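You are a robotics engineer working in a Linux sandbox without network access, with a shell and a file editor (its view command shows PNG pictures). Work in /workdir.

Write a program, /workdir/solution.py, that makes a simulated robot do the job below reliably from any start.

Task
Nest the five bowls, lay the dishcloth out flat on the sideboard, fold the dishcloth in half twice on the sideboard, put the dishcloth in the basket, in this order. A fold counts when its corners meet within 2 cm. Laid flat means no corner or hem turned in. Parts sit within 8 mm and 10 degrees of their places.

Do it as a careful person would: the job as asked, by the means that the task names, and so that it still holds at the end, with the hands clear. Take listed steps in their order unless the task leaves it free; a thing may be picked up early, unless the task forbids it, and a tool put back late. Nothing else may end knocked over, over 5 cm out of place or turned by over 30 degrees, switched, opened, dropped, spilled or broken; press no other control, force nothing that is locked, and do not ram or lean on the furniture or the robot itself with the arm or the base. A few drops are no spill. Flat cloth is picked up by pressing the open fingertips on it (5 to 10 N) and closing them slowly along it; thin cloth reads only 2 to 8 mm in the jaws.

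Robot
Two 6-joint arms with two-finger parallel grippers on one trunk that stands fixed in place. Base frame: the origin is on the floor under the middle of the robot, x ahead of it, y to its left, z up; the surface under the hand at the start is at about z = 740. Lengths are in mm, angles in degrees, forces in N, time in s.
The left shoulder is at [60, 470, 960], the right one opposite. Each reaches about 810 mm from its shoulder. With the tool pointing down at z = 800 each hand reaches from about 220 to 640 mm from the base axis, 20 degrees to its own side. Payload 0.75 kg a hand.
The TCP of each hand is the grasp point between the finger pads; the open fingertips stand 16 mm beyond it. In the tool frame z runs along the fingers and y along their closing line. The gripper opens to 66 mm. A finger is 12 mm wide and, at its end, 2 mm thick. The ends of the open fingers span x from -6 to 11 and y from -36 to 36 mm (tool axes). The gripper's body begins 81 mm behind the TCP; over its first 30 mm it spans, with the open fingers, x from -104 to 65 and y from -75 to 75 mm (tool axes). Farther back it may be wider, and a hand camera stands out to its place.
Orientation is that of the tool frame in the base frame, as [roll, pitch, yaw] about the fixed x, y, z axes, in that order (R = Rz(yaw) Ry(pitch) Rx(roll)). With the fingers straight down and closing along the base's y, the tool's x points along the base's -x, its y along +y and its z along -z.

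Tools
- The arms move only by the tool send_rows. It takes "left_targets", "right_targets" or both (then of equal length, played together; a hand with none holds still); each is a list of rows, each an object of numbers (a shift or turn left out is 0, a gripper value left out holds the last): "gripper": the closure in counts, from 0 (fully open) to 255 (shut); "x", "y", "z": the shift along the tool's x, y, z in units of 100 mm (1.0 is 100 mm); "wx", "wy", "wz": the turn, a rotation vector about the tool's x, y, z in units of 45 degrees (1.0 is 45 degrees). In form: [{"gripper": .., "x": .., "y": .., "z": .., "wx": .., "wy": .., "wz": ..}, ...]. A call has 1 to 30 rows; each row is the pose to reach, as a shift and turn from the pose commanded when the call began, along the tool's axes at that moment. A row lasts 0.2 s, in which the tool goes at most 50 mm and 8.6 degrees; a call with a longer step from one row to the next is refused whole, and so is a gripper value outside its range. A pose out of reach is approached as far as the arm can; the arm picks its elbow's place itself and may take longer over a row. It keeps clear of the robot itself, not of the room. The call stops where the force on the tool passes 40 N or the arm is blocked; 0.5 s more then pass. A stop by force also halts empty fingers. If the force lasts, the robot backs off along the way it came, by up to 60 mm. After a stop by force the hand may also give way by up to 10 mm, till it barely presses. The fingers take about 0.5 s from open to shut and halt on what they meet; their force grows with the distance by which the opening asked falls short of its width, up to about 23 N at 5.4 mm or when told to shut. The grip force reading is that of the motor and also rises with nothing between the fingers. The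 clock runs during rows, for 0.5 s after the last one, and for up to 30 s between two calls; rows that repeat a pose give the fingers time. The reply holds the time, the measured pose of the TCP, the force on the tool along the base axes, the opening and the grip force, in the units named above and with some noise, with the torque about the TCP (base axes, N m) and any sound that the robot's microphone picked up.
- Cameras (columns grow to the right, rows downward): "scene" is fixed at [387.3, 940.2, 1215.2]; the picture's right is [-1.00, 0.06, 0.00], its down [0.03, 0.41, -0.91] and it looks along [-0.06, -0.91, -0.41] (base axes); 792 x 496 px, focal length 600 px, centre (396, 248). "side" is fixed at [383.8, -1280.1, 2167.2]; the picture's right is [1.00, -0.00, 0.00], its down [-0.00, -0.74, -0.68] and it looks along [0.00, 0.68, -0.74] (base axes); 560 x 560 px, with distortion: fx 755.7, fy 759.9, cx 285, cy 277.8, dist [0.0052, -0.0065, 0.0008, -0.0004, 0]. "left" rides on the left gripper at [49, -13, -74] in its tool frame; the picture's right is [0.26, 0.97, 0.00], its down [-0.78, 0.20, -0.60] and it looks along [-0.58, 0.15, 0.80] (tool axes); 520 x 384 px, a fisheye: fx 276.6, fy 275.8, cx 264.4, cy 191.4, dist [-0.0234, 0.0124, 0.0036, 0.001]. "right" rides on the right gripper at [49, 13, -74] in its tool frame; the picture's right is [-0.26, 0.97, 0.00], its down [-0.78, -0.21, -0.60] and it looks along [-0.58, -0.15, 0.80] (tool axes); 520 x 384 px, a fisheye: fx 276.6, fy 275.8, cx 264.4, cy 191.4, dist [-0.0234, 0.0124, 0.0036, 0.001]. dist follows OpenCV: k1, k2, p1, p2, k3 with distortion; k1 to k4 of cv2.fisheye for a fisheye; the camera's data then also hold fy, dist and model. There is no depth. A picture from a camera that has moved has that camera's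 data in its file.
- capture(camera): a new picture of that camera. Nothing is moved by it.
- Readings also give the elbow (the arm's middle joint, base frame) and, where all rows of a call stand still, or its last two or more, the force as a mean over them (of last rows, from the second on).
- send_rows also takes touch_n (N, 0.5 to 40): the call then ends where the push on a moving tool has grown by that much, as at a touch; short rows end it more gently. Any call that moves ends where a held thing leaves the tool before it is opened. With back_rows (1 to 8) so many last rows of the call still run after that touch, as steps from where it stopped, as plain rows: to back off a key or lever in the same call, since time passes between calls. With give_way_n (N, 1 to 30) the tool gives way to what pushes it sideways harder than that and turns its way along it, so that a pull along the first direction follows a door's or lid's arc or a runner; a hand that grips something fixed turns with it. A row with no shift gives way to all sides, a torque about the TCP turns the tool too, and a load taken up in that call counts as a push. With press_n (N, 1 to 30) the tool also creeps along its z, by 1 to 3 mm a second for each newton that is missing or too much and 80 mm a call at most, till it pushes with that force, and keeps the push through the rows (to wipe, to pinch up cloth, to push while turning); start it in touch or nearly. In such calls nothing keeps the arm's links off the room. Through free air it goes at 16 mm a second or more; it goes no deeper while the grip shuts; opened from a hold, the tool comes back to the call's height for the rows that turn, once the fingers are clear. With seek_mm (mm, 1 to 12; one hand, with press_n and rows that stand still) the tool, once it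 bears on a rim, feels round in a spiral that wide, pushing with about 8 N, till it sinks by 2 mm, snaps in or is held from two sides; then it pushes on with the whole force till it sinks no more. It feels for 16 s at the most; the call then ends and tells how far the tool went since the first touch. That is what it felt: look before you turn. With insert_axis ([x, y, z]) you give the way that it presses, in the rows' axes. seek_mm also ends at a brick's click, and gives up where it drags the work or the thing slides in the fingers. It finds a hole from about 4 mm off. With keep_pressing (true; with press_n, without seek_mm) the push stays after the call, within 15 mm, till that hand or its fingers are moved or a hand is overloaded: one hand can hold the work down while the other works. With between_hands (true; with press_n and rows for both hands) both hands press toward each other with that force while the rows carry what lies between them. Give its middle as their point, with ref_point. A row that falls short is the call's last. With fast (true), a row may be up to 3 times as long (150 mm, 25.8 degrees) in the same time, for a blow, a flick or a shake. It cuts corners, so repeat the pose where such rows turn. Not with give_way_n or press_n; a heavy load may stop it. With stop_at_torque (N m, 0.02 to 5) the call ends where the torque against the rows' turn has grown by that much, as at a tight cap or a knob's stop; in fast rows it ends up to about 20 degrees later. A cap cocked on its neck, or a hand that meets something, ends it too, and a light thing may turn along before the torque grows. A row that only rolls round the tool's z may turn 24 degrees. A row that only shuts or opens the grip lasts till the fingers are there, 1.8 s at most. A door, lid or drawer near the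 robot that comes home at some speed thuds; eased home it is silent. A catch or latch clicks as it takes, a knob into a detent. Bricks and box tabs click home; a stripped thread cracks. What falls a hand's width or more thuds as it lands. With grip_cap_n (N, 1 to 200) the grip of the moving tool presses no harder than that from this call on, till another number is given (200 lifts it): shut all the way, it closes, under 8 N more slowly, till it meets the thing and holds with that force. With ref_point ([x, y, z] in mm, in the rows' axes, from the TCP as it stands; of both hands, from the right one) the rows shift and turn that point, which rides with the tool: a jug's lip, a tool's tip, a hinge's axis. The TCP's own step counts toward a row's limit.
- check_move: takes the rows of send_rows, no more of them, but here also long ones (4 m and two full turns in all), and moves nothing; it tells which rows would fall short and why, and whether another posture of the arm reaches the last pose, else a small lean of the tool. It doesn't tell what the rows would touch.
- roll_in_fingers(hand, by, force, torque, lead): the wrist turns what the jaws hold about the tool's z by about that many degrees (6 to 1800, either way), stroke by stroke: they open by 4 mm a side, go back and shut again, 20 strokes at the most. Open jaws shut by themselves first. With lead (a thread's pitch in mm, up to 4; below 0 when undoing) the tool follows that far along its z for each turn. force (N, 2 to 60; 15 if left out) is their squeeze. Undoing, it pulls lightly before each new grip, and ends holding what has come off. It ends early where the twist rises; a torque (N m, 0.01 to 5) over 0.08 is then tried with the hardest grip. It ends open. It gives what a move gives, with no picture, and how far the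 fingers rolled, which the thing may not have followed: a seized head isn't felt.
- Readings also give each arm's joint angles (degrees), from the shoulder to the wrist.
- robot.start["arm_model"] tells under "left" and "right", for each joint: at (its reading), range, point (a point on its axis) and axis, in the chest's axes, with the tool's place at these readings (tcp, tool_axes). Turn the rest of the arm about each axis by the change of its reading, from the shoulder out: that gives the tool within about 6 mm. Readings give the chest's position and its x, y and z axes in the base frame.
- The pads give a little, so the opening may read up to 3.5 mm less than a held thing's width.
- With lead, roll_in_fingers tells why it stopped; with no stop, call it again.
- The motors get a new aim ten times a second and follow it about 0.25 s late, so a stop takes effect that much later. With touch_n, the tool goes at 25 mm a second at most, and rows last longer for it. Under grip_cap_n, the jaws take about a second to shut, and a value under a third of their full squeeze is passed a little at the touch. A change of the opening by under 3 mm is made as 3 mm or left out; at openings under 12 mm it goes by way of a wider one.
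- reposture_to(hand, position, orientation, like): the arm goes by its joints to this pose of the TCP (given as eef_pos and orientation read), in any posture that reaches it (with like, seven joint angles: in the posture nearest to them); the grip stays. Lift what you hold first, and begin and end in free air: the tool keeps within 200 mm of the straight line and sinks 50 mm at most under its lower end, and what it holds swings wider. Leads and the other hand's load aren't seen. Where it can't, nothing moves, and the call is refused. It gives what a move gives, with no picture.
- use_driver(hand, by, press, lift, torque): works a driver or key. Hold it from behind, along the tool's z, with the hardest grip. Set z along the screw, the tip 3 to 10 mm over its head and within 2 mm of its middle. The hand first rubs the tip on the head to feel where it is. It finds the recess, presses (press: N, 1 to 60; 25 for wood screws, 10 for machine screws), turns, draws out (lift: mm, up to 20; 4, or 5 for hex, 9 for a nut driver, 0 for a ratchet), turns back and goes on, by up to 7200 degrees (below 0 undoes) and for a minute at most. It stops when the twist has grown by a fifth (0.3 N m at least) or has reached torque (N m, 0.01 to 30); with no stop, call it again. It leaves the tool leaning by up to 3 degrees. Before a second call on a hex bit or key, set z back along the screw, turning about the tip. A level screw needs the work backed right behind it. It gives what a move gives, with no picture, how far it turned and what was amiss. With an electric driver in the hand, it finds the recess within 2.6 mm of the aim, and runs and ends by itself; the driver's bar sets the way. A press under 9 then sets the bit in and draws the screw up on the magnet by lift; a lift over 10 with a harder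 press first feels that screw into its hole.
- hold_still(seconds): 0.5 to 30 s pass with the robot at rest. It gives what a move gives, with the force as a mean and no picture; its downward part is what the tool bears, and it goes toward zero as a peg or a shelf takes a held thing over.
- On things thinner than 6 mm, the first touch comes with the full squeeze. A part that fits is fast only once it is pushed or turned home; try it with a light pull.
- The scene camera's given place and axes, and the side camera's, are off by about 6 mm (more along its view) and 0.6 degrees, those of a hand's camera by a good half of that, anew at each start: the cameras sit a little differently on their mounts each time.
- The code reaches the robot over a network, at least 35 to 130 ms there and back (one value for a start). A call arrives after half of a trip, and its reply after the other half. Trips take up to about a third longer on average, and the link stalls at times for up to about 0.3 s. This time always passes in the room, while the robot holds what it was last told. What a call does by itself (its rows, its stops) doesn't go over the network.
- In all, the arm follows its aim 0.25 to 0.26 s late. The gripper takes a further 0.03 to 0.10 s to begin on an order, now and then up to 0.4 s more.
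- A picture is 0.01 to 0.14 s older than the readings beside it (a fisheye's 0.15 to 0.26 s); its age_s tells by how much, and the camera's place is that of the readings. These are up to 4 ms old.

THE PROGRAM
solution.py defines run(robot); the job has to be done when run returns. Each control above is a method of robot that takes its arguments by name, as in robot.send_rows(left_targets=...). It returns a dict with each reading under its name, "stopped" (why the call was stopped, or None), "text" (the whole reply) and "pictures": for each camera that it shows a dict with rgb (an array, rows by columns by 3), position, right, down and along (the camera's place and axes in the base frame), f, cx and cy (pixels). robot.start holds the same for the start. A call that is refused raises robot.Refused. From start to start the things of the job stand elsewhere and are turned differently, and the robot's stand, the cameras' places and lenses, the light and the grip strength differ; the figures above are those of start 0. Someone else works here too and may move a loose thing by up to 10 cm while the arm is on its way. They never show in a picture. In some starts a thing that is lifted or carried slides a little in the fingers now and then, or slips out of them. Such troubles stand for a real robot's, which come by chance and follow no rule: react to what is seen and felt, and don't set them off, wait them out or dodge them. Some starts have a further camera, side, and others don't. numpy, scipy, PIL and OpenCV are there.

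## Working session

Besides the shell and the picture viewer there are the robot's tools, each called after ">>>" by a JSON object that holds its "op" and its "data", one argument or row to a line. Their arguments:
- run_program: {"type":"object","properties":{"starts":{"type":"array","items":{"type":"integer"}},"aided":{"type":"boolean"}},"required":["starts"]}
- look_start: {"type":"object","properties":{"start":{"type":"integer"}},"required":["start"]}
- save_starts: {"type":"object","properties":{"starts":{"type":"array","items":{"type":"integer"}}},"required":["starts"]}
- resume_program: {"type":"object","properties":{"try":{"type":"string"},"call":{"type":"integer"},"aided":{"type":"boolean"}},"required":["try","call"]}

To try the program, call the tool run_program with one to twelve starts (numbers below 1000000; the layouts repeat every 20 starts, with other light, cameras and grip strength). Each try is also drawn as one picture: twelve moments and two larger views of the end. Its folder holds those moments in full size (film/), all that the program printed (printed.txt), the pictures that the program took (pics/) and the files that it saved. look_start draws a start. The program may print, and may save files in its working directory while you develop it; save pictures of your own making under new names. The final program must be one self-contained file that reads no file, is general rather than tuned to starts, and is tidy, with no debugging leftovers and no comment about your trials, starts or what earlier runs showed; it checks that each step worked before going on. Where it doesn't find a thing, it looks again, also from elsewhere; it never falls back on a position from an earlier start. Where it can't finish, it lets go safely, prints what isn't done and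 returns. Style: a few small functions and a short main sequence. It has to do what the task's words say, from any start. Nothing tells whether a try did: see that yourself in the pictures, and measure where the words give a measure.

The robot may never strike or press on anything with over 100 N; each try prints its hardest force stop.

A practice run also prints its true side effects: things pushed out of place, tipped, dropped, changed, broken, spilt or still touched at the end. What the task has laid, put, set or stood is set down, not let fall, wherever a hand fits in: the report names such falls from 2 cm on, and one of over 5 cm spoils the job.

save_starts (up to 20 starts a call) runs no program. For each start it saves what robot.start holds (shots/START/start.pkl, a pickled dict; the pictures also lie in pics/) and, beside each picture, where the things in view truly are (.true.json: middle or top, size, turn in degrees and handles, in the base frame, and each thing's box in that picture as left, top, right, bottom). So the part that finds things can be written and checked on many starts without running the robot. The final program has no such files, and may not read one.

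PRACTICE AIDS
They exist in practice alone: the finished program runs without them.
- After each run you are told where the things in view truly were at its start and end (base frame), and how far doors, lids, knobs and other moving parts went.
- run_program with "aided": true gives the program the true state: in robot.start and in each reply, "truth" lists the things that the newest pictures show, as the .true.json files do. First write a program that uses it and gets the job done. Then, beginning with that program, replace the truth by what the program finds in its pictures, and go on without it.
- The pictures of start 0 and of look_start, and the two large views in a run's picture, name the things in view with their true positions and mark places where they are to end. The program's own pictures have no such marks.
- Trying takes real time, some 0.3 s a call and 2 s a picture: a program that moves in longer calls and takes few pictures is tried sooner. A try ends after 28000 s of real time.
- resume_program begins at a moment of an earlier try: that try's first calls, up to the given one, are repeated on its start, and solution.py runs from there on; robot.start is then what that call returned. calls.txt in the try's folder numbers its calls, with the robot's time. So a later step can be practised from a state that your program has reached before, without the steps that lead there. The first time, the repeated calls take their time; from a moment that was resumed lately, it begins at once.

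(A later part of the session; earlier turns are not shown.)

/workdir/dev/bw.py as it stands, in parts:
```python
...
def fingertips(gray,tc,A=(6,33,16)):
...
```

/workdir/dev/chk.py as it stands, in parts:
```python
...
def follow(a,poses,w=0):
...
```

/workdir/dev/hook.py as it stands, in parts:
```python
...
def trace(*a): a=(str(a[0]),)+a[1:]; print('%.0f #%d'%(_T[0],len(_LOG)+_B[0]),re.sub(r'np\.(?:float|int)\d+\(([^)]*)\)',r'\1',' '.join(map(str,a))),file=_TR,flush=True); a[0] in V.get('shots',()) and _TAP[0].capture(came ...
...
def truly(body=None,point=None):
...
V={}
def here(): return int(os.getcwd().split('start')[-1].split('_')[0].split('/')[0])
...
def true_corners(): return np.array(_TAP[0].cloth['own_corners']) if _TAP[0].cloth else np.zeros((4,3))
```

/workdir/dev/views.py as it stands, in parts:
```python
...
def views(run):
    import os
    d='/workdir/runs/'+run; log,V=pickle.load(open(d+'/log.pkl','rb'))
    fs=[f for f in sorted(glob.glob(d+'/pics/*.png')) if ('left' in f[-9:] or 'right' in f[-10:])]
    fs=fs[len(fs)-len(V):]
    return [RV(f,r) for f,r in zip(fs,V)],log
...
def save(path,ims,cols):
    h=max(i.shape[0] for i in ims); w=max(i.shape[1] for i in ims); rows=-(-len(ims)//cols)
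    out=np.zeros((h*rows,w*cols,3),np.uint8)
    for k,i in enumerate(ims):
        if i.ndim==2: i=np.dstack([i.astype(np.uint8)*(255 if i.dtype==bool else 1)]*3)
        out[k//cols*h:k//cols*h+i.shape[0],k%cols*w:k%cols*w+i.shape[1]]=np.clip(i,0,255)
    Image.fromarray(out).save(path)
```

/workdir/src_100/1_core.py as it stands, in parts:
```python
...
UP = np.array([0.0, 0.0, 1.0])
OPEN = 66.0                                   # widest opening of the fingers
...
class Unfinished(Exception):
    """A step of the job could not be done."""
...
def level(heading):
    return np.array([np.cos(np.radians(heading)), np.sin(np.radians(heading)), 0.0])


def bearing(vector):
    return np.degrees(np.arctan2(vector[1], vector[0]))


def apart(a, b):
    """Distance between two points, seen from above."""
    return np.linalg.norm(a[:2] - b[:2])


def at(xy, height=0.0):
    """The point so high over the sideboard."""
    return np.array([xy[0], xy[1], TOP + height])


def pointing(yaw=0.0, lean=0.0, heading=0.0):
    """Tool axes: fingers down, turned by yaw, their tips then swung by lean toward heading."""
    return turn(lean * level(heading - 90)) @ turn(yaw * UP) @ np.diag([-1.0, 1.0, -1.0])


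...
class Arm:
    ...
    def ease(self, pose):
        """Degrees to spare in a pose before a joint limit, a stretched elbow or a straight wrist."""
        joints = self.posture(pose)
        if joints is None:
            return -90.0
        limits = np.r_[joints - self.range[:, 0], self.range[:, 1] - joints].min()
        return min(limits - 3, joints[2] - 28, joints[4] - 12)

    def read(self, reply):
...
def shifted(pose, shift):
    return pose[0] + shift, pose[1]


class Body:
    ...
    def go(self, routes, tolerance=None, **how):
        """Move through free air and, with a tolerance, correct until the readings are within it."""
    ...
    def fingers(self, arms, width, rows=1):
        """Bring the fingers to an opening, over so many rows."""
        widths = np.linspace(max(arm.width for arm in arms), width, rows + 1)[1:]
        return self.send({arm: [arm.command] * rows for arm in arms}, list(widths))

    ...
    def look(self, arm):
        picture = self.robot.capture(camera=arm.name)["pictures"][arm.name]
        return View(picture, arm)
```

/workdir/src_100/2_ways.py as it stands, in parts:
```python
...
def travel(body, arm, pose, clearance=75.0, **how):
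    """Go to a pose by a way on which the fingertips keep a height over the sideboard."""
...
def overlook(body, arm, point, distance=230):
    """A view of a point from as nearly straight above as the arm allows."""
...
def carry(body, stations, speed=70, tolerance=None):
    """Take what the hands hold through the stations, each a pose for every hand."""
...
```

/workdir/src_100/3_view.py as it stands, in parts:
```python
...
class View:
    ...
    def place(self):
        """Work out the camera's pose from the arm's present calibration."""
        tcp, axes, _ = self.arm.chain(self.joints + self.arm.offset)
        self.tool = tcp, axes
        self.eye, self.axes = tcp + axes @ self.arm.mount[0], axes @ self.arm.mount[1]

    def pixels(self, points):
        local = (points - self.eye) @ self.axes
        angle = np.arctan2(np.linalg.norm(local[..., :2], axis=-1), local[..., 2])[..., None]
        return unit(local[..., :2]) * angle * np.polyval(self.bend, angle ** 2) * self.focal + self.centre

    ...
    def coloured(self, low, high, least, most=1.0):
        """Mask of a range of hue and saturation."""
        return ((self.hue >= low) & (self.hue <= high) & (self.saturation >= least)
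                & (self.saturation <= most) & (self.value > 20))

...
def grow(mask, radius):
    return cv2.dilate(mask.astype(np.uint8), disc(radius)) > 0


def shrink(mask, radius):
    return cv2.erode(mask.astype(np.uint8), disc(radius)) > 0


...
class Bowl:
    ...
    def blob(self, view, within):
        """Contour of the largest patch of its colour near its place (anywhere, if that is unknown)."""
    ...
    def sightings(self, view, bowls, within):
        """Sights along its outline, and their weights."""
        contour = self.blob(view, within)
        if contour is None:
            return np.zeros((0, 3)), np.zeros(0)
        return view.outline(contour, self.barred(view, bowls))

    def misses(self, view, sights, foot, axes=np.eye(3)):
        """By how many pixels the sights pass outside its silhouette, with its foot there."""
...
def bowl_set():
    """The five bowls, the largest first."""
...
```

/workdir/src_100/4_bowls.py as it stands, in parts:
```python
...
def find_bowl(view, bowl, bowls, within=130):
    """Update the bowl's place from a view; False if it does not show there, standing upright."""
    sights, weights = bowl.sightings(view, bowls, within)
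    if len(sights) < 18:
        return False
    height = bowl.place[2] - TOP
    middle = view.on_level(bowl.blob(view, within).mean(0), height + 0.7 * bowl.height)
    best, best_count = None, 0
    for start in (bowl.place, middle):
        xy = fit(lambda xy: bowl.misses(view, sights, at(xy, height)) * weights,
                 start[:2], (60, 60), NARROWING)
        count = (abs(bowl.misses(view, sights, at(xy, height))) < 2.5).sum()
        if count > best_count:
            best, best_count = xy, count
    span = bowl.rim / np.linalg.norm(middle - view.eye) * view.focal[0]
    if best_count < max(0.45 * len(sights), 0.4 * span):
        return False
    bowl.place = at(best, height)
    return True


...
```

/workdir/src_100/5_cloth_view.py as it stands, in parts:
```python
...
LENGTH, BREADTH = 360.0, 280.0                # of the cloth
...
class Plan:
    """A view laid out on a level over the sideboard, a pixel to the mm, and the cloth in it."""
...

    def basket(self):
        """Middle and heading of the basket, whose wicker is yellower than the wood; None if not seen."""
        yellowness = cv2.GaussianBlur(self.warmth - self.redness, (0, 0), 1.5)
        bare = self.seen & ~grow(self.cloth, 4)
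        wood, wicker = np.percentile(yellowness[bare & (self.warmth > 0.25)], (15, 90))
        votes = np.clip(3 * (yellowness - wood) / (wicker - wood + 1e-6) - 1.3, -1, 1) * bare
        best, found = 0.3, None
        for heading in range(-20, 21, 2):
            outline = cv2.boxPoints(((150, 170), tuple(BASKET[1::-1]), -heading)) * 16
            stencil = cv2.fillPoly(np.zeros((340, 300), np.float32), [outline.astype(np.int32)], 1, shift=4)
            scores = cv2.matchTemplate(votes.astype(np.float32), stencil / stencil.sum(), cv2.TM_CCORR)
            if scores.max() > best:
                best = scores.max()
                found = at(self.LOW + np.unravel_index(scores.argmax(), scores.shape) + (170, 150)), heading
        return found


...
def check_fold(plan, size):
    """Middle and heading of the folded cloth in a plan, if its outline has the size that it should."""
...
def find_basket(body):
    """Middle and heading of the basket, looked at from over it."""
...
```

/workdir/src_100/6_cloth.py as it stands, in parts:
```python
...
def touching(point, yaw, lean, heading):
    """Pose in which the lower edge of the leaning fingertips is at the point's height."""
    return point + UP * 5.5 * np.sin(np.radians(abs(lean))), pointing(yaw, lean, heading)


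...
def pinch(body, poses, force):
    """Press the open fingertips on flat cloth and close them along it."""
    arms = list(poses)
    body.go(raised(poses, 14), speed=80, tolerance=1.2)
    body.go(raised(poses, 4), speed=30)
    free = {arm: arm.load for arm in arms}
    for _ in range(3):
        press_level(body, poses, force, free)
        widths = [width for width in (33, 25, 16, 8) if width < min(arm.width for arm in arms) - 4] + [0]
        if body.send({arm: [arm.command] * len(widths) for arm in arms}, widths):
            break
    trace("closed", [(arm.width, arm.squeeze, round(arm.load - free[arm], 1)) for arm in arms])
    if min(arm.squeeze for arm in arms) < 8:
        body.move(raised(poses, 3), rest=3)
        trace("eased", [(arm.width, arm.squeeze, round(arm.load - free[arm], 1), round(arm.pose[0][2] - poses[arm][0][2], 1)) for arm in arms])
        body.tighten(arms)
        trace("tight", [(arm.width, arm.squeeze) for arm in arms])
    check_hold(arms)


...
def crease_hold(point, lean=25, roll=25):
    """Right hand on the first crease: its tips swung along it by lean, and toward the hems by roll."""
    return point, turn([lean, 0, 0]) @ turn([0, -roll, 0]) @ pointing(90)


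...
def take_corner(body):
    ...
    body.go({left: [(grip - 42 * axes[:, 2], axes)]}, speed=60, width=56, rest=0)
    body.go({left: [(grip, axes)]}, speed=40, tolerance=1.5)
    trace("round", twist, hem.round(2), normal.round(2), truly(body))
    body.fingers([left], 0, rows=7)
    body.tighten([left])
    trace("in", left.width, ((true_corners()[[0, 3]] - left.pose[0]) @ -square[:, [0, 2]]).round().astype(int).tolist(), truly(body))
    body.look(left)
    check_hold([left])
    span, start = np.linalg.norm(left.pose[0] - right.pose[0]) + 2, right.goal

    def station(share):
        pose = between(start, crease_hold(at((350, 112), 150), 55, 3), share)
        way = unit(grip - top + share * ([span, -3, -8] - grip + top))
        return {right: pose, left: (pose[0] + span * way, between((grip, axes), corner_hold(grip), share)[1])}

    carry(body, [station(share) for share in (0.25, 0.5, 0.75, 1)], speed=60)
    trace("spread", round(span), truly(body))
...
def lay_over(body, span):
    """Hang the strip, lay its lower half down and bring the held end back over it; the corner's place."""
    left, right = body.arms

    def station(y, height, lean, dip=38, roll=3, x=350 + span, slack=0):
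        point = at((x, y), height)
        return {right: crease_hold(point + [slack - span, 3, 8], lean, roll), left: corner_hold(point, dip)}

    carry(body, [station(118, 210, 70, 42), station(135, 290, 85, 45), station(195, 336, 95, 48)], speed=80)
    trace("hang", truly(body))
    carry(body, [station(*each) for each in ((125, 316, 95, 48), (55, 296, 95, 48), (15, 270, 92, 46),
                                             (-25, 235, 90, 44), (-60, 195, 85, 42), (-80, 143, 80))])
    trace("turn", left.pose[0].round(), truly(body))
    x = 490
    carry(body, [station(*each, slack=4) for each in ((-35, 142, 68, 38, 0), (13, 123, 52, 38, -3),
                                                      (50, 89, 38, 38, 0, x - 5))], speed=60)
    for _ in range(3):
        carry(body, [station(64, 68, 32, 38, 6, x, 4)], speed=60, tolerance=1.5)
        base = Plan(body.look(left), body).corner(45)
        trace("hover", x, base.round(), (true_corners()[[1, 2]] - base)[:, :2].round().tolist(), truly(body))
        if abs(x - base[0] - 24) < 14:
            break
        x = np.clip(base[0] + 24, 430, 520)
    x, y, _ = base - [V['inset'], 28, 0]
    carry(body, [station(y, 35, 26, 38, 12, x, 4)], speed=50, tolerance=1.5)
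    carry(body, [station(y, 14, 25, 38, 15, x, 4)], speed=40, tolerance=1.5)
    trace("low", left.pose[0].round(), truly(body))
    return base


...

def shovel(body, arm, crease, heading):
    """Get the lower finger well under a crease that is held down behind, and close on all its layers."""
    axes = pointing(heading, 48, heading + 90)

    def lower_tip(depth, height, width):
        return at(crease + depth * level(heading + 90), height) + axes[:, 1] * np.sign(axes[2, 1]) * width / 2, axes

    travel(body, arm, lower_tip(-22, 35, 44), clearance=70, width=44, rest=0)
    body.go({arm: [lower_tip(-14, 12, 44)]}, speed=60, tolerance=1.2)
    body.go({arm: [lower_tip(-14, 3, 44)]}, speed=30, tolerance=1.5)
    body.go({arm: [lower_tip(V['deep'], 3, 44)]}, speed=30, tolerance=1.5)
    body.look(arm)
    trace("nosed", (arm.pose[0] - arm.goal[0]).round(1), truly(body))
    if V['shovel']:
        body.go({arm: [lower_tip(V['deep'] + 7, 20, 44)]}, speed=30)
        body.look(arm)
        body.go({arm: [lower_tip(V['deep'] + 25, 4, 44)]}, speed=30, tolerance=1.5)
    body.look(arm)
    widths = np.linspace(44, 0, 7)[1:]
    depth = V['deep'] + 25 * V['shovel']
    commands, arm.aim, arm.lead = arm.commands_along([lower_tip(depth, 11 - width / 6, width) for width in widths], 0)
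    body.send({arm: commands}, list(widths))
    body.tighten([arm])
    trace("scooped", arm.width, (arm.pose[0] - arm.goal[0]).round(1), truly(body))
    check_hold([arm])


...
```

```bash
cd /workdir && cat src/3_view.py | sed -n '1,400p' | grep -n "class Bowl" ; sed -n '/^class Bowl/,/^def calibrate/p' src/3_view.py | head -90; python3 - <<'E'
import glob,cv2,numpy as np
L=sorted(glob.glob('/workdir/runs/100_start167/pics/*_left.png'))[-4:]
im=[cv2.imread(f) for f in L]; cv2.imwrite('/workdir/v/a.jpg',np.vstack([np.hstack(im[:2]),np.hstack(im[2:])]))
E
cat dev/views.py | head -30
```

```text
104:class Bowl:
class Bowl:
    """A bowl of the set: a cone's frustum of known size and colour, and where its foot is."""

    def __init__(self, name, rim, height, foot, colour):
        self.name, self.rim, self.height, self.colour = name, rim, height, colour
        self.flare = (rim - foot) / height
        self.place = None

    def blob(self, view, within):
        """Contour of the largest patch of its colour near its place (anywhere, if that is unknown)."""
        mask = shrink(grow(view.coloured(*self.colour), 1), 1)
        best, best_size = None, 0.0
        for contour in contours(mask, 120):
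            middle = view.on_level(contour.mean(0), 0.7 * self.height)
            if self.place is not None and np.linalg.norm((middle - self.place)[:2]) > within:
                continue
            hull = cv2.convexHull(contour)        # bridges the notch that a highlight cuts
            shape = hull if cv2.contourArea(contour) > 0.8 * cv2.contourArea(hull) else contour
            filled = cv2.fillPoly(np.zeros(mask.shape, np.uint8), [shape], 1)
            size = (cv2.distanceTransform(filled, cv2.DIST_L2, 3).max()
                    * np.linalg.norm(middle - view.eye) / view.focal[0])
            if best_size < size < 1.6 * self.rim and size > (0.25 if within < 99 else 0.62) * self.rim:
                best, best_size = contour, size
        return best

    def barred(self, view, bowls):
        """Mask of where the fingers or a bowl that stands elsewhere may cut its outline."""
        mask = view.hidden()
        for other in bowls:
            if other is not self and np.linalg.norm((other.place - self.place)[:2]) > 25:
                mask |= grow(shrink(view.coloured(*other.colour), 2), 4)
        return mask

    def sightings(self, view, bowls, within):
        """Sights along its outline, and their weights."""
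        contour = self.blob(view, within)
        if contour is None:
            return np.zeros((0, 3)), np.zeros(0)
        return view.outline(contour, self.barred(view, bowls))

    def misses(self, view, sights, foot, axes=np.eye(3)):
        """By how many pixels the sights pass outside its silhouette, with its foot there."""
        eye, rays = (view.eye - foot) @ axes, sights @ view.axes.T @ axes
        drift = rays[:, :2] / np.minimum(rays[:, 2:], -0.02)
        start, pace = eye[:2] - drift * eye[2], np.linalg.norm(drift, axis=1) + 1e-9
        along = (start * drift).sum(1) / pace
        aside = np.sqrt(np.maximum((start ** 2).sum(1) - along ** 2, 0))
        ratio = np.minimum(self.flare / pace, 0.9999)
        height = np.clip((aside * ratio / np.sqrt(1 - ratio ** 2) - along) / pace, 0, self.height)
        point = start + drift * height[:, None]
        gap = np.linalg.norm(point, axis=1) - self.rim + self.flare * (self.height - height)
        distance = np.hypot(np.linalg.norm(point - eye[:2], axis=1), eye[2] - height)
        return gap / np.hypot(1, (unit(point) * drift).sum(1)) / distance * view.focal[0]


def bowl_set():
    """The five bowls, the largest first."""
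    return [Bowl("blue", 55.7, 50.3, 46.2, (196, 240, 0.30)),
            Bowl("green", 47.7, 46.4, 37.8, (76, 160, 0.30)),
            Bowl("yellow", 40.2, 42.5, 30.8, (34, 64, 0.68)),
            Bowl("orange", 32.2, 38.6, 22.9, (14, 31, 0.72)),
            Bowl("red", 24.4, 34.8, 14.8, (-14, 12, 0.63))]


# ---------------------------------------------------------------- calibration

SURVEY = {  # fingertip place, yaw, lean and its heading: varied enough to tell the joints apart
    "right": [((380, -280, 960), 0, 0, 0), ((430, -90, 950), 90, 40, 90), ((380, 30, 975), 60, 25, 80),
              ((335, 20, 970), 20, 38, 80), ((370, 70, 895), 45, 35, 70), ((420, 90, 870), 90, 35, 70),
              ((370, -60, 885), 90, 0, 0), ((430, -30, 850), 0, 20, 0)],
    "left": [((365, 120, 900), -30, 22, -70), ((435, 150, 900), 60, 25, 90), ((405, 170, 925), 20, 22, 90),
             ((470, 260, 935), 0, -15, 0), ((435, 325, 875), -70, 20, -90), ((385, 255, 865), 0, 20, 0),
             ((400, 200, 865), -90, 0, 0), ((370, 250, 980), 0, 0, 0)]}
WOOD = (16, 44, 0.27, 0.68)


def finger_corners(views):
    """Pixels of the two open fingers' corners: the dark shapes that stay put in all the views."""
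    steady = np.percentile([view.value for view in views], 75, axis=0).astype(np.float32)
    corners = []
    for side in (-1, 1):
        corner = FINGER_CORNER * [1, side, 1]
        expected, beyond = views[0].tool_pixels(np.array([corner, corner + [1.2, -0.6 * side, 0.6]]))
        left, top = expected.astype(int) - 40
        window = cv2.resize(steady[top:top + 100, left:left + 80], None, fx=4, fy=4)
        split, _ = cv2.threshold(window.astype(np.uint8), 0, 1, cv2.THRESH_OTSU)
        split = (np.median(window[window <= split]) + np.percentile(window[window > split], 15)) / 2
        contour = contours(window < split, 0)[0]
        ahead = contour @ unit(beyond - expected)
        corners.append((contour[ahead > ahead.max() - 2].mean(0) - 1.5) / 4 + (left, top))
"""load the views of a run: views(run) -> list of View-like"""
from load import *
from PIL import Image
class RV(View):
    def __init__(s,path,rec):
        pic=json.load(open(path[:-4]+'.json')); pic=pic.get('camera_data',pic); pic['rgb']=np.array(Image.open(path).convert('RGB'))
        s.path=path; s.raw=pic['rgb']; s.rec=rec
        class A: pass
        a=A(); a.joints=rec[2]; a.width=rec[3]; a.name=rec[1]; a.side=1 if rec[1]=='left' else -1
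        View.__init__(s,pic,a)
    def place(s): s.eye,s.axes,s.tool=s.rec[4:7]
def views(run):
    import os
    d='/workdir/runs/'+run; log,V=pickle.load(open(d+'/log.pkl','rb'))
    fs=[f for f in sorted(glob.glob(d+'/pics/*.png')) if ('left' in f[-9:] or 'right' in f[-10:])]
    fs=fs[len(fs)-len(V):]
    return [RV(f,r) for f,r in zip(fs,V)],log
def topview(v,x0=240,x1=650,y0=-300,y1=200,h=1,res=1.0,img=None):
    X,Y=np.meshgrid(np.arange(x1,x0,-res),np.arange(y1,y0,-res),indexing='ij')
    P=np.stack([X,Y,np.full(X.shape,TOP+h)],-1)
    return sample(v.raw if img is None else img,v.pixels(P))
def save(path,ims,cols):
    h=max(i.shape[0] for i in ims); w=max(i.shape[1] for i in ims); rows=-(-len(ims)//cols)
    out=np.zeros((h*rows,w*cols,3),np.uint8)
    for k,i in enumerate(ims):
        if i.ndim==2: i=np.dstack([i.astype(np.uint8)*(255 if i.dtype==bool else 1)]*3)
        out[k//cols*h:k//cols*h+i.shape[0],k%cols*w:k%cols*w+i.shape[1]]=np.clip(i,0,255)
    Image.fromarray(out).save(path)
```

View /workdir/v/a.jpg

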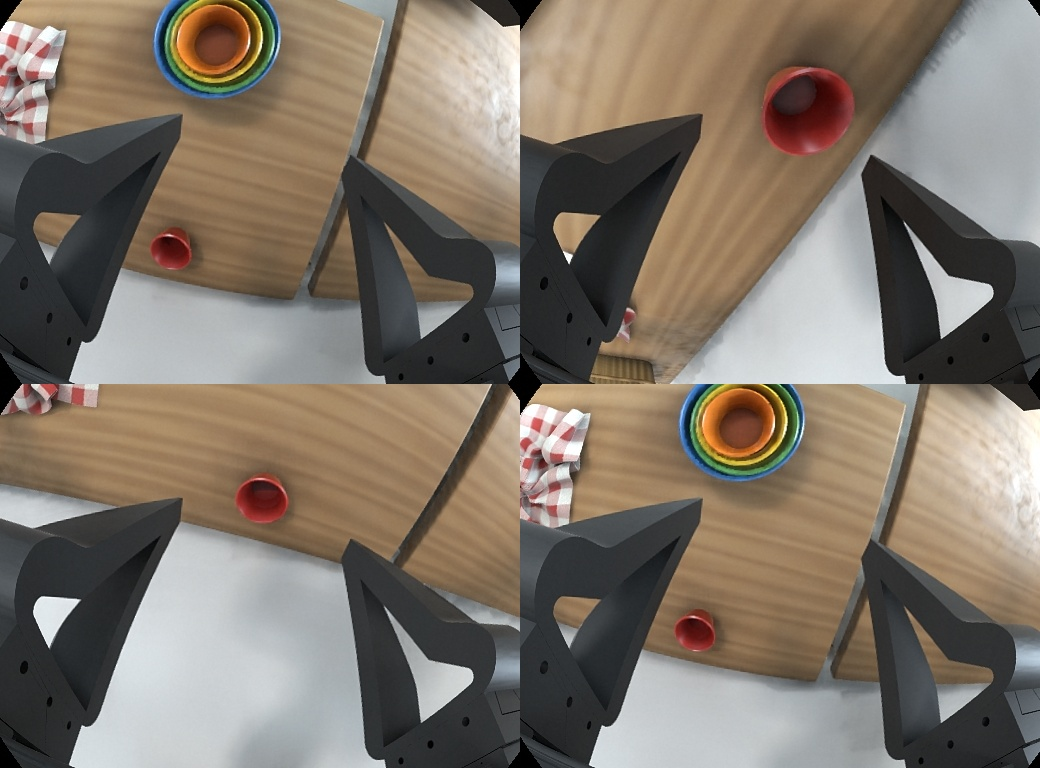

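```bash
cd /workdir/dev && cat load.py; sed -n '1,103p' ../src/3_view.py; cat > t24.py <<'E'
from views import *
vs,log=views('100_start167'); vs=[v for v in vs if v.rec[1]=='left'][-3:]
B=bowl_set()
for b in B: b.place=at((338,272))
B[4].place=at((574,266)); out=[]
for v in vs:
    b=B[4]; c=b.blob(v,130); s,w=b.sightings(v,B,130); print(None if c is None else len(c),len(s),find_bowl(v,b,B),b.place.round(1), (abs(b.misses(v,s,b.place))<2.5).sum() if len(s) else 0); b.place=at((574,266))
    m=v.coloured(*b.colour); p=v.pixels(b.place+20*UP).astype(int); sl=np.s_[max(p[1]-70,0):p[1]+70,p[0]-70:p[0]+70]
    out+=[cv2.resize(x,None,fx=2,fy=2) for x in (v.raw[sl],(m[sl]*255).astype(np.uint8)[...,None].repeat(3,2),(v.saturation[sl]*255).astype(np.uint8)[...,None].repeat(3,2))]
save('../v/a.jpg',out,3)
E
python3 t24.py
```

```text
import glob,pickle,json,sys,time
for f in sorted(glob.glob('/workdir/src/[1-6]_*.py')): exec(compile(open(f).read(),f,'exec'))
np.set_printoptions(linewidth=200,suppress=True)
from geo import truth,start
from mont import mont
def trace(*a): print(*a)
class Fake:
    def __init__(s,st): s.start=st
# ---------------------------------------------------------------- pictures

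FINGER_CORNER = np.array([9.0, 33.0, 15.0])   # an open finger's corner nearest to the camera
FINGER_HULL = np.array([[10, -1, 16], [-2, -1, 16], [10, 3, 16], [23, 18, -40], [30, 22, -50],
                        [30, -1, -50], [-17, -1, -55], [-12, 0, -80], [10, 30, -75]], float)


class View:
    """A hand camera's picture, with the arm's state when it was taken."""

    def __init__(self, picture, arm):
        self.arm, self.joints, self.width = arm, arm.joints, arm.width
        self.rgb = cv2.GaussianBlur(picture["rgb"].astype(np.float32), (0, 0), 0.7)
        hue, self.saturation, self.value = cv2.split(cv2.cvtColor(self.rgb, cv2.COLOR_RGB2HSV))
        self.hue = np.where(hue > 300, hue - 360, hue)
        self.focal = np.array([picture["f"], picture["fy"]])
        self.centre = np.array([picture["cx"], picture["cy"]])
        self.bend = np.r_[np.array(picture["dist"])[::-1], 1.0]
        self.place()

    def place(self):
        """Work out the camera's pose from the arm's present calibration."""
        tcp, axes, _ = self.arm.chain(self.joints + self.arm.offset)
        self.tool = tcp, axes
        self.eye, self.axes = tcp + axes @ self.arm.mount[0], axes @ self.arm.mount[1]

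    def pixels(self, points):
        local = (points - self.eye) @ self.axes
        angle = np.arctan2(np.linalg.norm(local[..., :2], axis=-1), local[..., 2])[..., None]
        return unit(local[..., :2]) * angle * np.polyval(self.bend, angle ** 2) * self.focal + self.centre

    def sights(self, pixels):
        """Directions of the pixels in the camera's own axes."""
        plane = (pixels - self.centre) / self.focal
        angle = bent = np.linalg.norm(plane, axis=-1, keepdims=True)
        for _ in range(4):
            angle = bent / np.polyval(self.bend, angle ** 2)
        return np.concatenate([unit(plane) * np.sin(angle), np.cos(angle)], axis=-1)

    def on_level(self, pixels, height=0.0):
        rays = self.sights(pixels) @ self.axes.T
        return self.eye + rays * (TOP + height - self.eye[2]) / np.minimum(rays[..., 2:], -1e-3)

    def tool_pixels(self, points):
        return self.pixels(self.tool[0] + points @ self.tool[1].T)

    def hidden(self):
        """Mask of the picture's border and of what the fingers cover."""
        mask = np.ones(self.value.shape, np.uint8)
        mask[2:-2, 2:-2] = self.value[2:-2, 2:-2] < 12
        share = np.linspace(0, 1, 12)[:, None, None, None]
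        for side in (-1, 1):
            hull = (FINGER_HULL + [0, self.width / 2, 0]) * [1, side, 1]
            lines = (hull[:, None] * share + hull * (1 - share)).reshape(-1, 3)
            cv2.fillConvexPoly(mask, cv2.convexHull(self.tool_pixels(lines).astype(np.int32)), 1)
        return grow(mask, 3)

    def coloured(self, low, high, least, most=1.0):
        """Mask of a range of hue and saturation."""
        return ((self.hue >= low) & (self.hue <= high) & (self.saturation >= least)
                & (self.saturation <= most) & (self.value > 20))

    def outline(self, contour, barred):
        """Sub-pixel sights along a contour, off the barred mask, weighted by the edge's sharpness."""
        along = np.roll(contour, -4, 0) - np.roll(contour, 4, 0)
        keep = ~barred[contour[:, 1], contour[:, 0]] & (np.arange(len(contour)) % 3 == 0)
        points, across = contour[keep], unit(along[keep, ::-1] * [-1.0, 1.0])
        if len(points) < 8:
            return np.zeros((0, 3)), np.zeros(0)
        steps = np.arange(-3, 3.1, 0.25)
        profile = sample(self.rgb, points[:, None] + across[:, None] * steps[:, None])
        slope = np.linalg.norm(profile[:, 4:] - profile[:, :-4], axis=2)
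        peak = np.maximum(slope - 0.85 * slope.max(1, keepdims=True), 0) + 1e-9
        shift = peak @ steps[2:-2] / peak.sum(1)
        return self.sights(points + across * shift[:, None]), np.clip(slope.max(1) / 15, 0.1, 1)


def sample(image, pixels):
    pixels = pixels.astype(np.float32)
    return cv2.remap(image, pixels[..., 0], pixels[..., 1], cv2.INTER_LINEAR)


def disc(radius):
    return cv2.getStructuringElement(cv2.MORPH_ELLIPSE, (2 * radius + 1,) * 2)


def grow(mask, radius):
    return cv2.dilate(mask.astype(np.uint8), disc(radius)) > 0


def shrink(mask, radius):
    return cv2.erode(mask.astype(np.uint8), disc(radius)) > 0


def contours(mask, least_area):
    """Outer contours of a mask, the largest first."""
    found, _ = cv2.findContours(mask.astype(np.uint8), cv2.RETR_EXTERNAL, cv2.CHAIN_APPROX_NONE)
    found = sorted(found, key=cv2.contourArea, reverse=True)
    return [contour[:, 0] for contour in found if cv2.contourArea(contour) >= least_area]


# ---------------------------------------------------------------- seeing the bowls

None 0 False [574. 266. 740.] 0
None 0 False [574. 266. 740.] 0
142 48 True [574.3 265.7 740. ] 29
```

View /workdir/v/a.jpg

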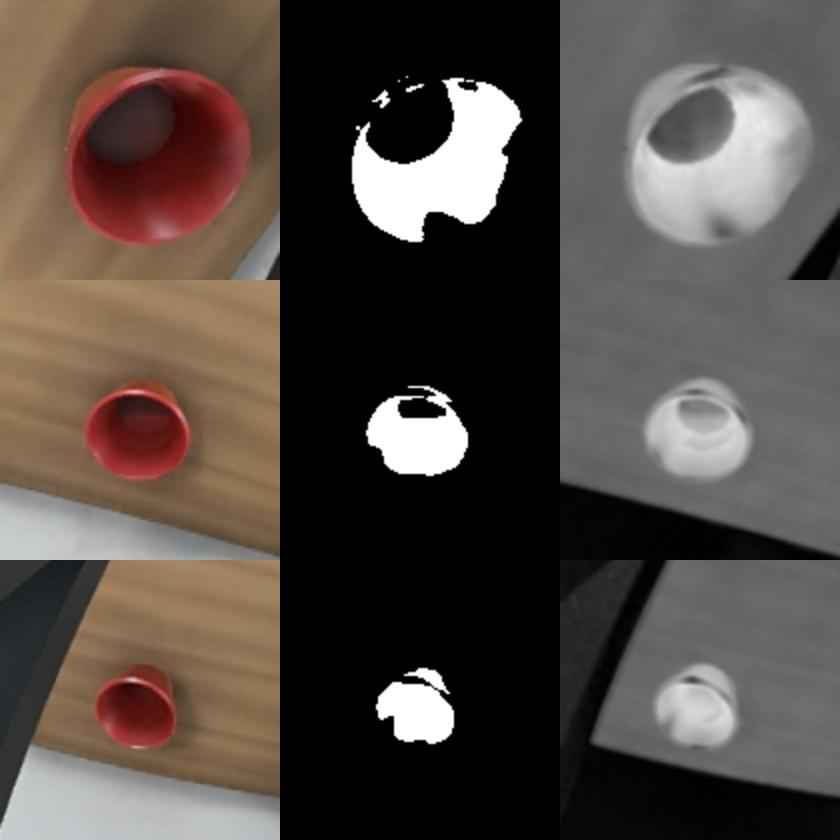

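```bash
cd /workdir && python3 - <<'E'
import re
def sub(f,a,b):
    t=open(f).read(); assert t.count(a)==1,(f,a,t.count(a)); open(f,'w').write(t.replace(a,b))
f='src/3_view.py'
sub(f,'''    def blob(self, view, within):
        """Contour of the largest patch of its colour near its place (anywhere, if that is unknown)."""
        mask = shrink(grow(view.coloured(*self.colour), 1), 1)''','''    def blob(self, view, within, paler=0.0):
        """Contour of the largest patch of its colour near its place (anywhere, if that is unknown)."""
        mask = shrink(grow(view.coloured(*self.colour[:2], self.colour[2] - paler), 1), 1)''')
sub(f,'''    def sightings(self, view, bowls, within):
        """Sights along its outline, and their weights."""
        contour = self.blob(view, within)''','''    def sightings(self, view, bowls, within, paler=0.0):
        """Sights along its outline, and their weights."""
        contour = self.blob(view, within, paler)''')
f='src/4_bowls.py'
sub(f,'''    sights, weights = bowl.sightings(view, bowls, within)
    if len''','''    return any(fit_bowl(view, bowl, bowls, within, paler) for paler in (0, 0.08, 0.2))


def fit_bowl(view, bowl, bowls, within, paler):
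    """Fit the bowl's outline to the patch of its colour, which gloss may make so much paler."""
    sights, weights = bowl.sightings(view, bowls, within, paler)
    if len''')
sub(f,'bowl.blob(view, within).mean(0)','bowl.blob(view, within, paler).mean(0)')

f='src/6_cloth.py'
sub(f,"span, start = np.linalg.norm(left.pose[0] - right.pose[0]) + 2, right.goal","span, start = np.linalg.norm(left.pose[0] - right.pose[0]) + V['taut'], right.goal")
sub(f,"share * ([span, -3, -8] - grip + top)","share * ([span, -3, -V['dz']] - grip + top)")
sub(f,"crease_hold(point + [slack - span, 3, 8], lean, roll)","crease_hold(point + [slack - span, 3 + (V['dz'] - 8) * fallen, 8 + (V['dz'] - 8) * (1 - fallen)], lean, roll)")
sub(f,"""        point = at((x, y), height)
        return {right: crease""","""        point, fallen = at((x, y), height), np.clip((y + 80) / 140, 0, 1) * (slack > 0)
        return {right: crease""")
sub(f,"for each in ((-35, 142, 68, 38, 0), (13, 123, 52, 38, -3),","for each in ((-35, 142, 68, 38, 0), (13, 123, 52, 38, -3),")
sub(f,"        base = Plan(body.look(left), body).corner(45)\n","        base, _ = Plan(body.look(left), body).left_corner()\n")
t=open(f).read(); i=t.index('def shovel(')
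t=t[:i]+'''def slide_quarter(body, middle, goal):
    """Slide the folded cloth under the right hand's open fingertips."""
    arm, away = body.right, bearing(middle - body.right.points[0])
    start, end = (touching(at(point, 8), away, 10, away) for point in (middle, goal))
    travel(body, arm, shifted(start, 16 * UP), width=OPEN, tolerance=2)
    body.go({arm: [start]}, speed=30, press=4, rest=2)
    body.go({arm: [end]}, speed=50, press=4, rest=2)
    body.go({arm: [shifted(end, 70 * UP)]}, speed=70, rest=0)
    trace("slid", truly(body))


def put_in_basket(body, point):
    """Take the quarter near a point by its four corners and lay it in the basket."""
    arm = body.right
    basket, turned = find_basket(body)
    if V['slide']:
        slide_quarter(body, point, point - [10, 115, 0])
        point = point - [10, 115, 0]
    plan = Plan(overlook(body, arm, point + [20, 40, 0], 250), body, 4)
    middle, heading = check_fold(plan, (BREADTH / 2, LENGTH / 2))
    corner = plan.square_corner(heading + 45)
    spot, out = at(corner - V['deep'] * level(heading + 45)), heading + 45
    lean = next((lean for lean in range(0, 40, 5) if arm.ease(touching(spot, out, lean, out)) > 10), 40)
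    pose = touching(spot, out, lean, out)
    travel(body, arm, shifted(pose, 40 * UP), clearance=70, width=OPEN, rest=2)
    body.look(arm)
    trace("over", lean, round(heading), (true_corners() - spot)[:, :2].round().astype(int).tolist(), truly(body))
    pinch(body, {arm: pose}, V['force'])
    body.look(arm)
    trace("beak", arm.width, (true_corners() - arm.pose[0]).round().astype(int).tolist(), truly(body))
    inward, laid = -level(out), turned + V['laid']
    foot = basket - 108 * level(laid)
    carry(body, [{arm: (at(spot + 8 * inward, 45), pose[1])}], speed=40)
    body.look(arm)
    trace("up", arm.width, (true_corners() - arm.pose[0]).round().astype(int).tolist(), truly(body))
    carry(body, [{arm: (at(spot + 60 * inward, 140), pointing(out, lean, out))},
                 {arm: (at(spot + 150 * inward, 215), pointing(out, 10, out))},
                 {arm: (at(spot + 170 * inward - [0, 30, 0], 265), pointing(out, 10, out))},
                 {arm: (at(foot, 265), pointing(laid, 0, laid))}], speed=70)
    body.look(body.left)
    trace("aloft", arm.width, (true_corners() - arm.pose[0]).round().astype(int).tolist(), truly(body))
    carry(body, [{arm: (at(foot + ahead * level(laid), height), pointing(laid, lean, laid))} for ahead, height, lean in (
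        (0, 225, 0), (45, 198, 0), (100, 160, 0), (150, 110, 0), (185, 60, 0), (200, 12, 0))], speed=60, tolerance=2)
    trace("down", arm.width, (true_corners() - arm.pose[0]).round().astype(int).tolist(), truly(body))
    body.fingers([arm], 24, rows=3)
    body.go({arm: [shifted(arm.goal, 70 * UP)]}, speed=50, rest=0)
    middle = check_fold(Plan(overlook(body, arm, basket - [20, 10, 0], 280), body, 12), (BREADTH / 2, LENGTH / 2))[0]
    if apart(middle, basket) > 35:
        raise Unfinished("the dishcloth is not wholly in the basket")
'''
t=t.replace("for width in (33, 25, 16, 8) if","for width in (58, 50, 41, 33, 25, 16, 8) if")
open(f,'w').write(t)
sub('src/5_cloth_view.py','''    def basket(self):''','''    def square_corner(self, heading):
        """Where the outermost edges on either side of the corner toward a heading would meet."""
        near = self.points[np.linalg.norm(self.points - self.corner(heading)[:2], axis=1) < 45]
        sides = [level(heading + turn) for turn in (-45, 45)]
        return at(sum(np.percentile(near @ side[:2], 99.5) * side for side in sides), self.height)

    def left_corner(self):
        """The far corner of the cloth's left end, whatever lies more to the right, and the end's heading."""
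        self.points = self.points[self.points[:, 1] > self.points[:, 1].max() - 40]
        return self.corner(45), 0

    def basket(self):''')
E
cat > dev/n26.py <<'E'
def vary(robot):
    k=here()
    V.update(lift=(48,-34,134,52,2),inset=14,dz=[-2,-9][k%2],taut=[3,6][k//2%2],shots=('up','aloft','down'),slide=int(k%3>0),deep=[25,25,32][k%3],force=5,laid=[-38,52][k//6%2])
    trace('V',{a:V[a] for a in ('dz','taut','slide','deep','laid')})
def mend(corner):
    T=true_corners()[[0,3]].mean(0)
    return corner if np.linalg.norm(T-corner)<11 or not T.any() else T
E
cd dev && python3 t24.py; cat chk.py | head -40; cat t23.py | head -20
```

```text
None 0 True [575.8 266.9 740. ] 0
None 0 True [576.7 265.9 740. ] 0
142 48 True [574.3 265.7 740. ] 29
from load import *
import pickle
st=pickle.load(open('/workdir/runs/070_start115/fold1.pkl','rb')); arms={}
for dd in st['arms']:
    a=Arm.__new__(Arm); a.__dict__.update(dd); arms[a.name]=a
R,L=arms['right'],arms['left']
def box(lo,hi,n=5): return np.stack(np.meshgrid(*[np.linspace(l,h,n) for l,h in zip(lo,hi)]),-1).reshape(-1,3)
def hull(w=0):
    P=[box((-37,-75,-105),(37,75,-65),7),box((-106,-24,-140),(0,24,-92)),box((37,-28,-100),(70,28,-60)),box((-35,-35,-230),(35,35,-105))]
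    for s in np.linspace(0,61,8):
        h=6+s*0.42; t=2+s*0.33
        for sd in (-1,1): P.append(box((3.5-h,sd*w/2,16-s),(3.5+h,sd*(w/2+t),16-s),3))
    return np.vstack(P)
def pts(p,w=0): return p[0]+(hull(w)-TIP)@p[1].T
def gap(p,q,w=0,v=0):
    from scipy.spatial import cKDTree
    return round(cKDTree(pts(p,w)).query(pts(q,v))[0].min()), round(np.linalg.norm(p[0]-190*p[1][:,2]-q[0]+190*q[1][:,2]))
def follow(a,poses,w=0):
    j=a.posture(poses[0]); last=poses[0]
    for p in poses:
        worst=0
        for s in np.linspace(0,1,11)[1:]:
            k=a.joints_for(between(last,p,s),j)
            if k is None: print('unreachable',between(last,p,s)[0].round()); return
            worst=max(worst,abs(k-j).max()); j=k
        last=p; P=pts(p,w); B=P[np.linalg.norm(P-p[0],axis=1)>45]; m=(P[:,2]>845)&(P[:,2]<890)
        print(a.name[0],(p[0]-[0,0,TOP]).round(),j.round(),'step',round(worst),'low',round(B[:,2].min()-TOP),'x',round(P[:,0].min()),round(P[:,0].max()),'slab',round(P[m,0].min()) if m.any() else None)
from chk import *
np.set_printoptions(suppress=True,linewidth=200,precision=2)
class B: pass
b=B(); b.bowls=[B()]; b.bowls[0].place=at((360,360)); cl=lambda p:Body.clears(b,p)
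for top,rough in (((402,85,122),(440,144,20)),((400,82,134),(408,139,18))):
    top=at(top,top[2]); rough=at(rough,rough[2])
    p1=(at(top[:2] + (25, 62), 115), pointing(90, 35, -90))
    poses = [(rough + axes @ [8, 0, -55], axes) for axes in (pointing(90, lean, -100) for lean in range(50, 20, -3))]
    i=[cl(p) for p in poses].index(True); follow(L,[ASIDE,p1,poses[i]],66); print(i,gap(crease_hold(top,42,-3),p1,0,66),[ (unit(rough-(p[0]+p[1]@(np.array([49,-13,-74])-TIP))).round(2), np.degrees(np.arccos(unit(rough-(p[0]+p[1]@(np.array([49,-13,-74])-TIP)))@p[1]@[-.58,.15,.8])).round()) for p in (p1,poses[i])])
for cx in (420,495):
    corner=at((cx,112)); pin = at(corner - (52, 62, 0), 7), pointing(0, 35, 80)
    stroke = [(at(corner - (inside, inside + 3, 0), height), pointing(90, 35, -100)) for inside, height in ((24, 60), (24, 15), (10, 13))]
    follow(L,[corner_hold(at((cx-15,129),67))]+stroke,10); print([gap(pin,s,12,10) for s in stroke],[cl(s) for s in stroke], gap(pin,corner_hold(at((cx-25,84),14)),12,0))
crease=at((415,-70)); heading=0; axes = pointing(heading, 48, heading + 90)
def lower_tip(depth, height, width): return at(crease + depth * level(heading + 90), height) + axes[:, 1] * np.sign(axes[2, 1]) * width / 2, axes
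pin = at(crease + 100 * level(heading + 90), 7), pointing(90 + heading, 35, heading - 90)
S=[lower_tip(*x) for x in ((-22,35,44),(-14,3,44),(21,20,44),(39,4,44),(39,11,0))]; follow(R,S,44); follow(L,[ASIDE,pin],50); print([gap(s,pin,44,50) for s in S])
for s in S[:2]: print(pts(s,44)[pts(s,44)[:,1]<-215][:,2].min()-TOP)
follow(L,[corner_hold(at((520,64),68))]); follow(R,[crease_hold(at((420,67),76),32,6)])
```

```bash
cd /workdir && python3 - <<'E'
def sub(f,a,b):
    t=open(f).read(); assert t.count(a)==1,(f,a,t.count(a)); open(f,'w').write(t.replace(a,b))
f='src/6_cloth.py'
sub(f,"""        point, fallen = at((x, y), height), np.clip((y + 80) / 140, 0, 1) * (slack > 0)
""","""        drop = (8 - V['dz']) * (1 - np.clip((y + 80) / 140, 0, 1) * (slack > 0))
        point = at((x, y), height + drop / 2)
""")
sub(f,"[slack - span, 3 + (V['dz'] - 8) * fallen, 8 + (V['dz'] - 8) * (1 - fallen)]","[slack - span, 3, 8 - drop]")
E
cat > dev/t25.py <<'E'
from chk import *
np.set_printoptions(suppress=True,linewidth=200,precision=2)
arm=R; basket=at((440,-355))
follow(R,[touching(at(p,8),55,10,55) for p in ((400,15),(420,25),(410,-100))],66)
for corner in ((470,105),(490,115),(465,-10)):
  for laid in (-38,52):
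    out=45; spot=at(at(corner)-25*level(45)); lean=next((lean for lean in range(0, 40, 5) if arm.ease(touching(spot, out, lean, out)) > 10), 40)
    pose=touching(spot,out,lean,out); inward=-level(out); foot=basket-108*level(laid); print(corner,laid,lean)
    P=[shifted(pose,70*UP),pose,(at(spot + 8 * inward, 45), pose[1]),(at(spot + 60 * inward, 140), pointing(out, lean, out)),(at(spot + 150 * inward, 215), pointing(out, 10, out)),(at(spot + 170 * inward - [0, 30, 0], 265), pointing(out, 10, out)),(at(foot, 265), pointing(laid, 0, laid))]
    P+=[(at(foot + ahead * level(laid), height), pointing(laid, 0, laid)) for ahead,height in ((100,160),(200,12))]
    follow(R,P if laid<0 else P[5:])
E
cd dev; python3 t25.py
```

```text
r [400.  15.   9.] [54. 56. 57.  1. 57. -4.] step 0 low 24 x 308 476 slab 308
r [420.  25.   9.] [53. 62. 46.  1. 63. -5.] step 1 low 24 x 328 496 slab 328
r [ 410. -100.    9.] [ 45.  41.  87.   4.  42. -15.] step 6 low 24 x 318 486 slab 318
(470, 105) -38 40
r [452.  87.  74.] [ 57.  52.  61. -15.  28.  20.] step 0 low 89 x 299 490 slab 326
r [452.  87.   4.] [ 57.  60.  60. -20.  22.  25.] step 1 low 19 x 299 490 slab 313
r [447.  82.  45.] [ 57.  53.  65. -19.  24.  24.] step 1 low 60 x 293 485 slab 320
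r [410.  45. 140.] [ 58.  34.  81. -18.  27.  24.] step 2 low 155 x 256 448 slab 381
r [346. -19. 215.] [58. 30. 64. -1. 76. 10.] step 5 low 254 x 255 426 slab None
r [332. -63. 265.] [57. 20. 71. -1. 79.  8.] step 1 low 304 x 241 412 slab None
r [ 355. -289.  265.] [31. -2. 99.  1. 82. 65.] step 7 low 309 x 282 456 slab None
r [ 434. -350.  160.] [ 17.  12. 102.   1.  65.  51.] step 2 low 204 x 361 535 slab None
r [ 512. -412.   12.] [ 7. 38. 93.  1. 50. 41.] step 3 low 56 x 440 614 slab 440
(470, 105) 52 40
r [332. -63. 265.] [57. 20. 71. -1. 79.  8.] step 0 low 304 x 241 412 slab None
r [ 374. -440.  265.] [  5.  -7. 106.   1.  81. -50.] step 8 low 309 x 294 460 slab None
r [ 435. -361.  160.] [ 16.  12. 102.   1.  65. -40.] step 2 low 204 x 355 521 slab None
r [ 497. -283.   12.] [ 23.  41.  87.   1.  53. -33.] step 3 low 56 x 417 583 slab 417
(490, 115) -38 40
r [472.  97.  74.] [ 56.  57.  52. -12.  33.  16.] step 0 low 89 x 319 510 slab 346
r [472.  97.   4.] [ 56.  64.  51. -15.  26.  19.] step 1 low 19 x 319 510 slab 333
r [467.  92.  45.] [ 56.  58.  56. -14.  28.  19.] step 1 low 60 x 313 505 slab 340
r [430.  55. 140.] [ 57.  38.  74. -15.  29.  20.] step 2 low 155 x 276 468 slab 401
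r [366.  -9. 215.] [57. 35. 56. -1. 79.  8.] step 5 low 254 x 275 446 slab None
r [352. -53. 265.] [55. 24. 64. -1. 82.  7.] step 1 low 304 x 261 432 slab None
r [ 355. -289.  265.] [31. -2. 99.  1. 82. 65.] step 7 low 309 x 282 456 slab None
r [ 434. -350.  160.] [ 17.  12. 102.   1.  65.  51.] step 2 low 204 x 361 535 slab None
r [ 512. -412.   12.] [ 7. 38. 93.  1. 50. 41.] step 3 low 56 x 440 614 slab 440
(490, 115) 52 40
r [352. -53. 265.] [55. 24. 64. -1. 82.  7.] step 0 low 304 x 261 432 slab None
r [ 374. -440.  265.] [  5.  -7. 106.   1.  81. -50.] step 9 low 309 x 294 460 slab None
r [ 435. -361.  160.] [ 16.  12. 102.   1.  65. -40.] step 2 low 204 x 355 521 slab None
r [ 497. -283.   12.] [ 23.  41.  87.   1.  53. -33.] step 3 low 56 x 417 583 slab 417
(465, -10) -38 10
r [447. -28.  71.] [49. 50. 57.  0. 63.  0.] step 0 low 110 x 356 527 slab 361
r [447. -28.   1.] [49. 56. 59.  0. 55.  0.] step 1 low 40 x 356 527 slab 356
r [442. -33.  45.] [49. 50. 62.  0. 58.  0.] step 1 low 84 x 350 522 slab 352
r [405. -70. 140.] [49. 32. 76.  0. 62.  1.] step 2 low 179 x 314 485 slab 394
r [ 341. -134.  215.] [50. 11. 94.  0. 65.  2.] step 2 low 254 x 250 421 slab None
r [ 327. -178.  265.] [47.  1. 97.  1. 72. -1.] step 1 low 304 x 236 407 slab None
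r [ 355. -289.  265.] [31. -2. 99.  1. 82. 65.] step 7 low 309 x 282 456 slab None
r [ 434. -350.  160.] [ 17.  12. 102.   1.  65.  51.] step 2 low 204 x 361 535 slab None
r [ 512. -412.   12.] [ 7. 38. 93.  1. 50. 41.] step 3 low 56 x 440 614 slab 440
(465, -10) 52 10
r [ 327. -178.  265.] [47.  1. 97.  1. 72. -1.] step 0 low 304 x 236 407 slab None
r [ 374. -440.  265.] [  5.  -7. 106.   1.  81. -50.] step 5 low 309 x 294 460 slab None
r [ 435. -361.  160.] [ 16.  12. 102.   1.  65. -40.] step 2 low 204 x 355 521 slab None
r [ 497. -283.   12.] [ 23.  41.  87.   1.  53. -33.] step 3 low 56 x 417 583 slab 417
```

```bash
cd /workdir && python3 - <<'E'
def sub(f,a,b):
    t=open(f).read(); assert t.count(a)==1,(f,a,t.count(a)); open(f,'w').write(t.replace(a,b))
f='src/6_cloth.py'
sub(f,"lean = next((lean for lean in range(0, 40, 5) if arm.ease(touching(spot, out, lean, out)) > 10), 40)","lean = max(range(0, 36, 5), key=lambda lean: min(arm.ease(touching(spot, out, lean, out)), 15) - lean / 5)")
E
sh dev/build.sh n26.py
```

```text
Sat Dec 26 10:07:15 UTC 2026
```

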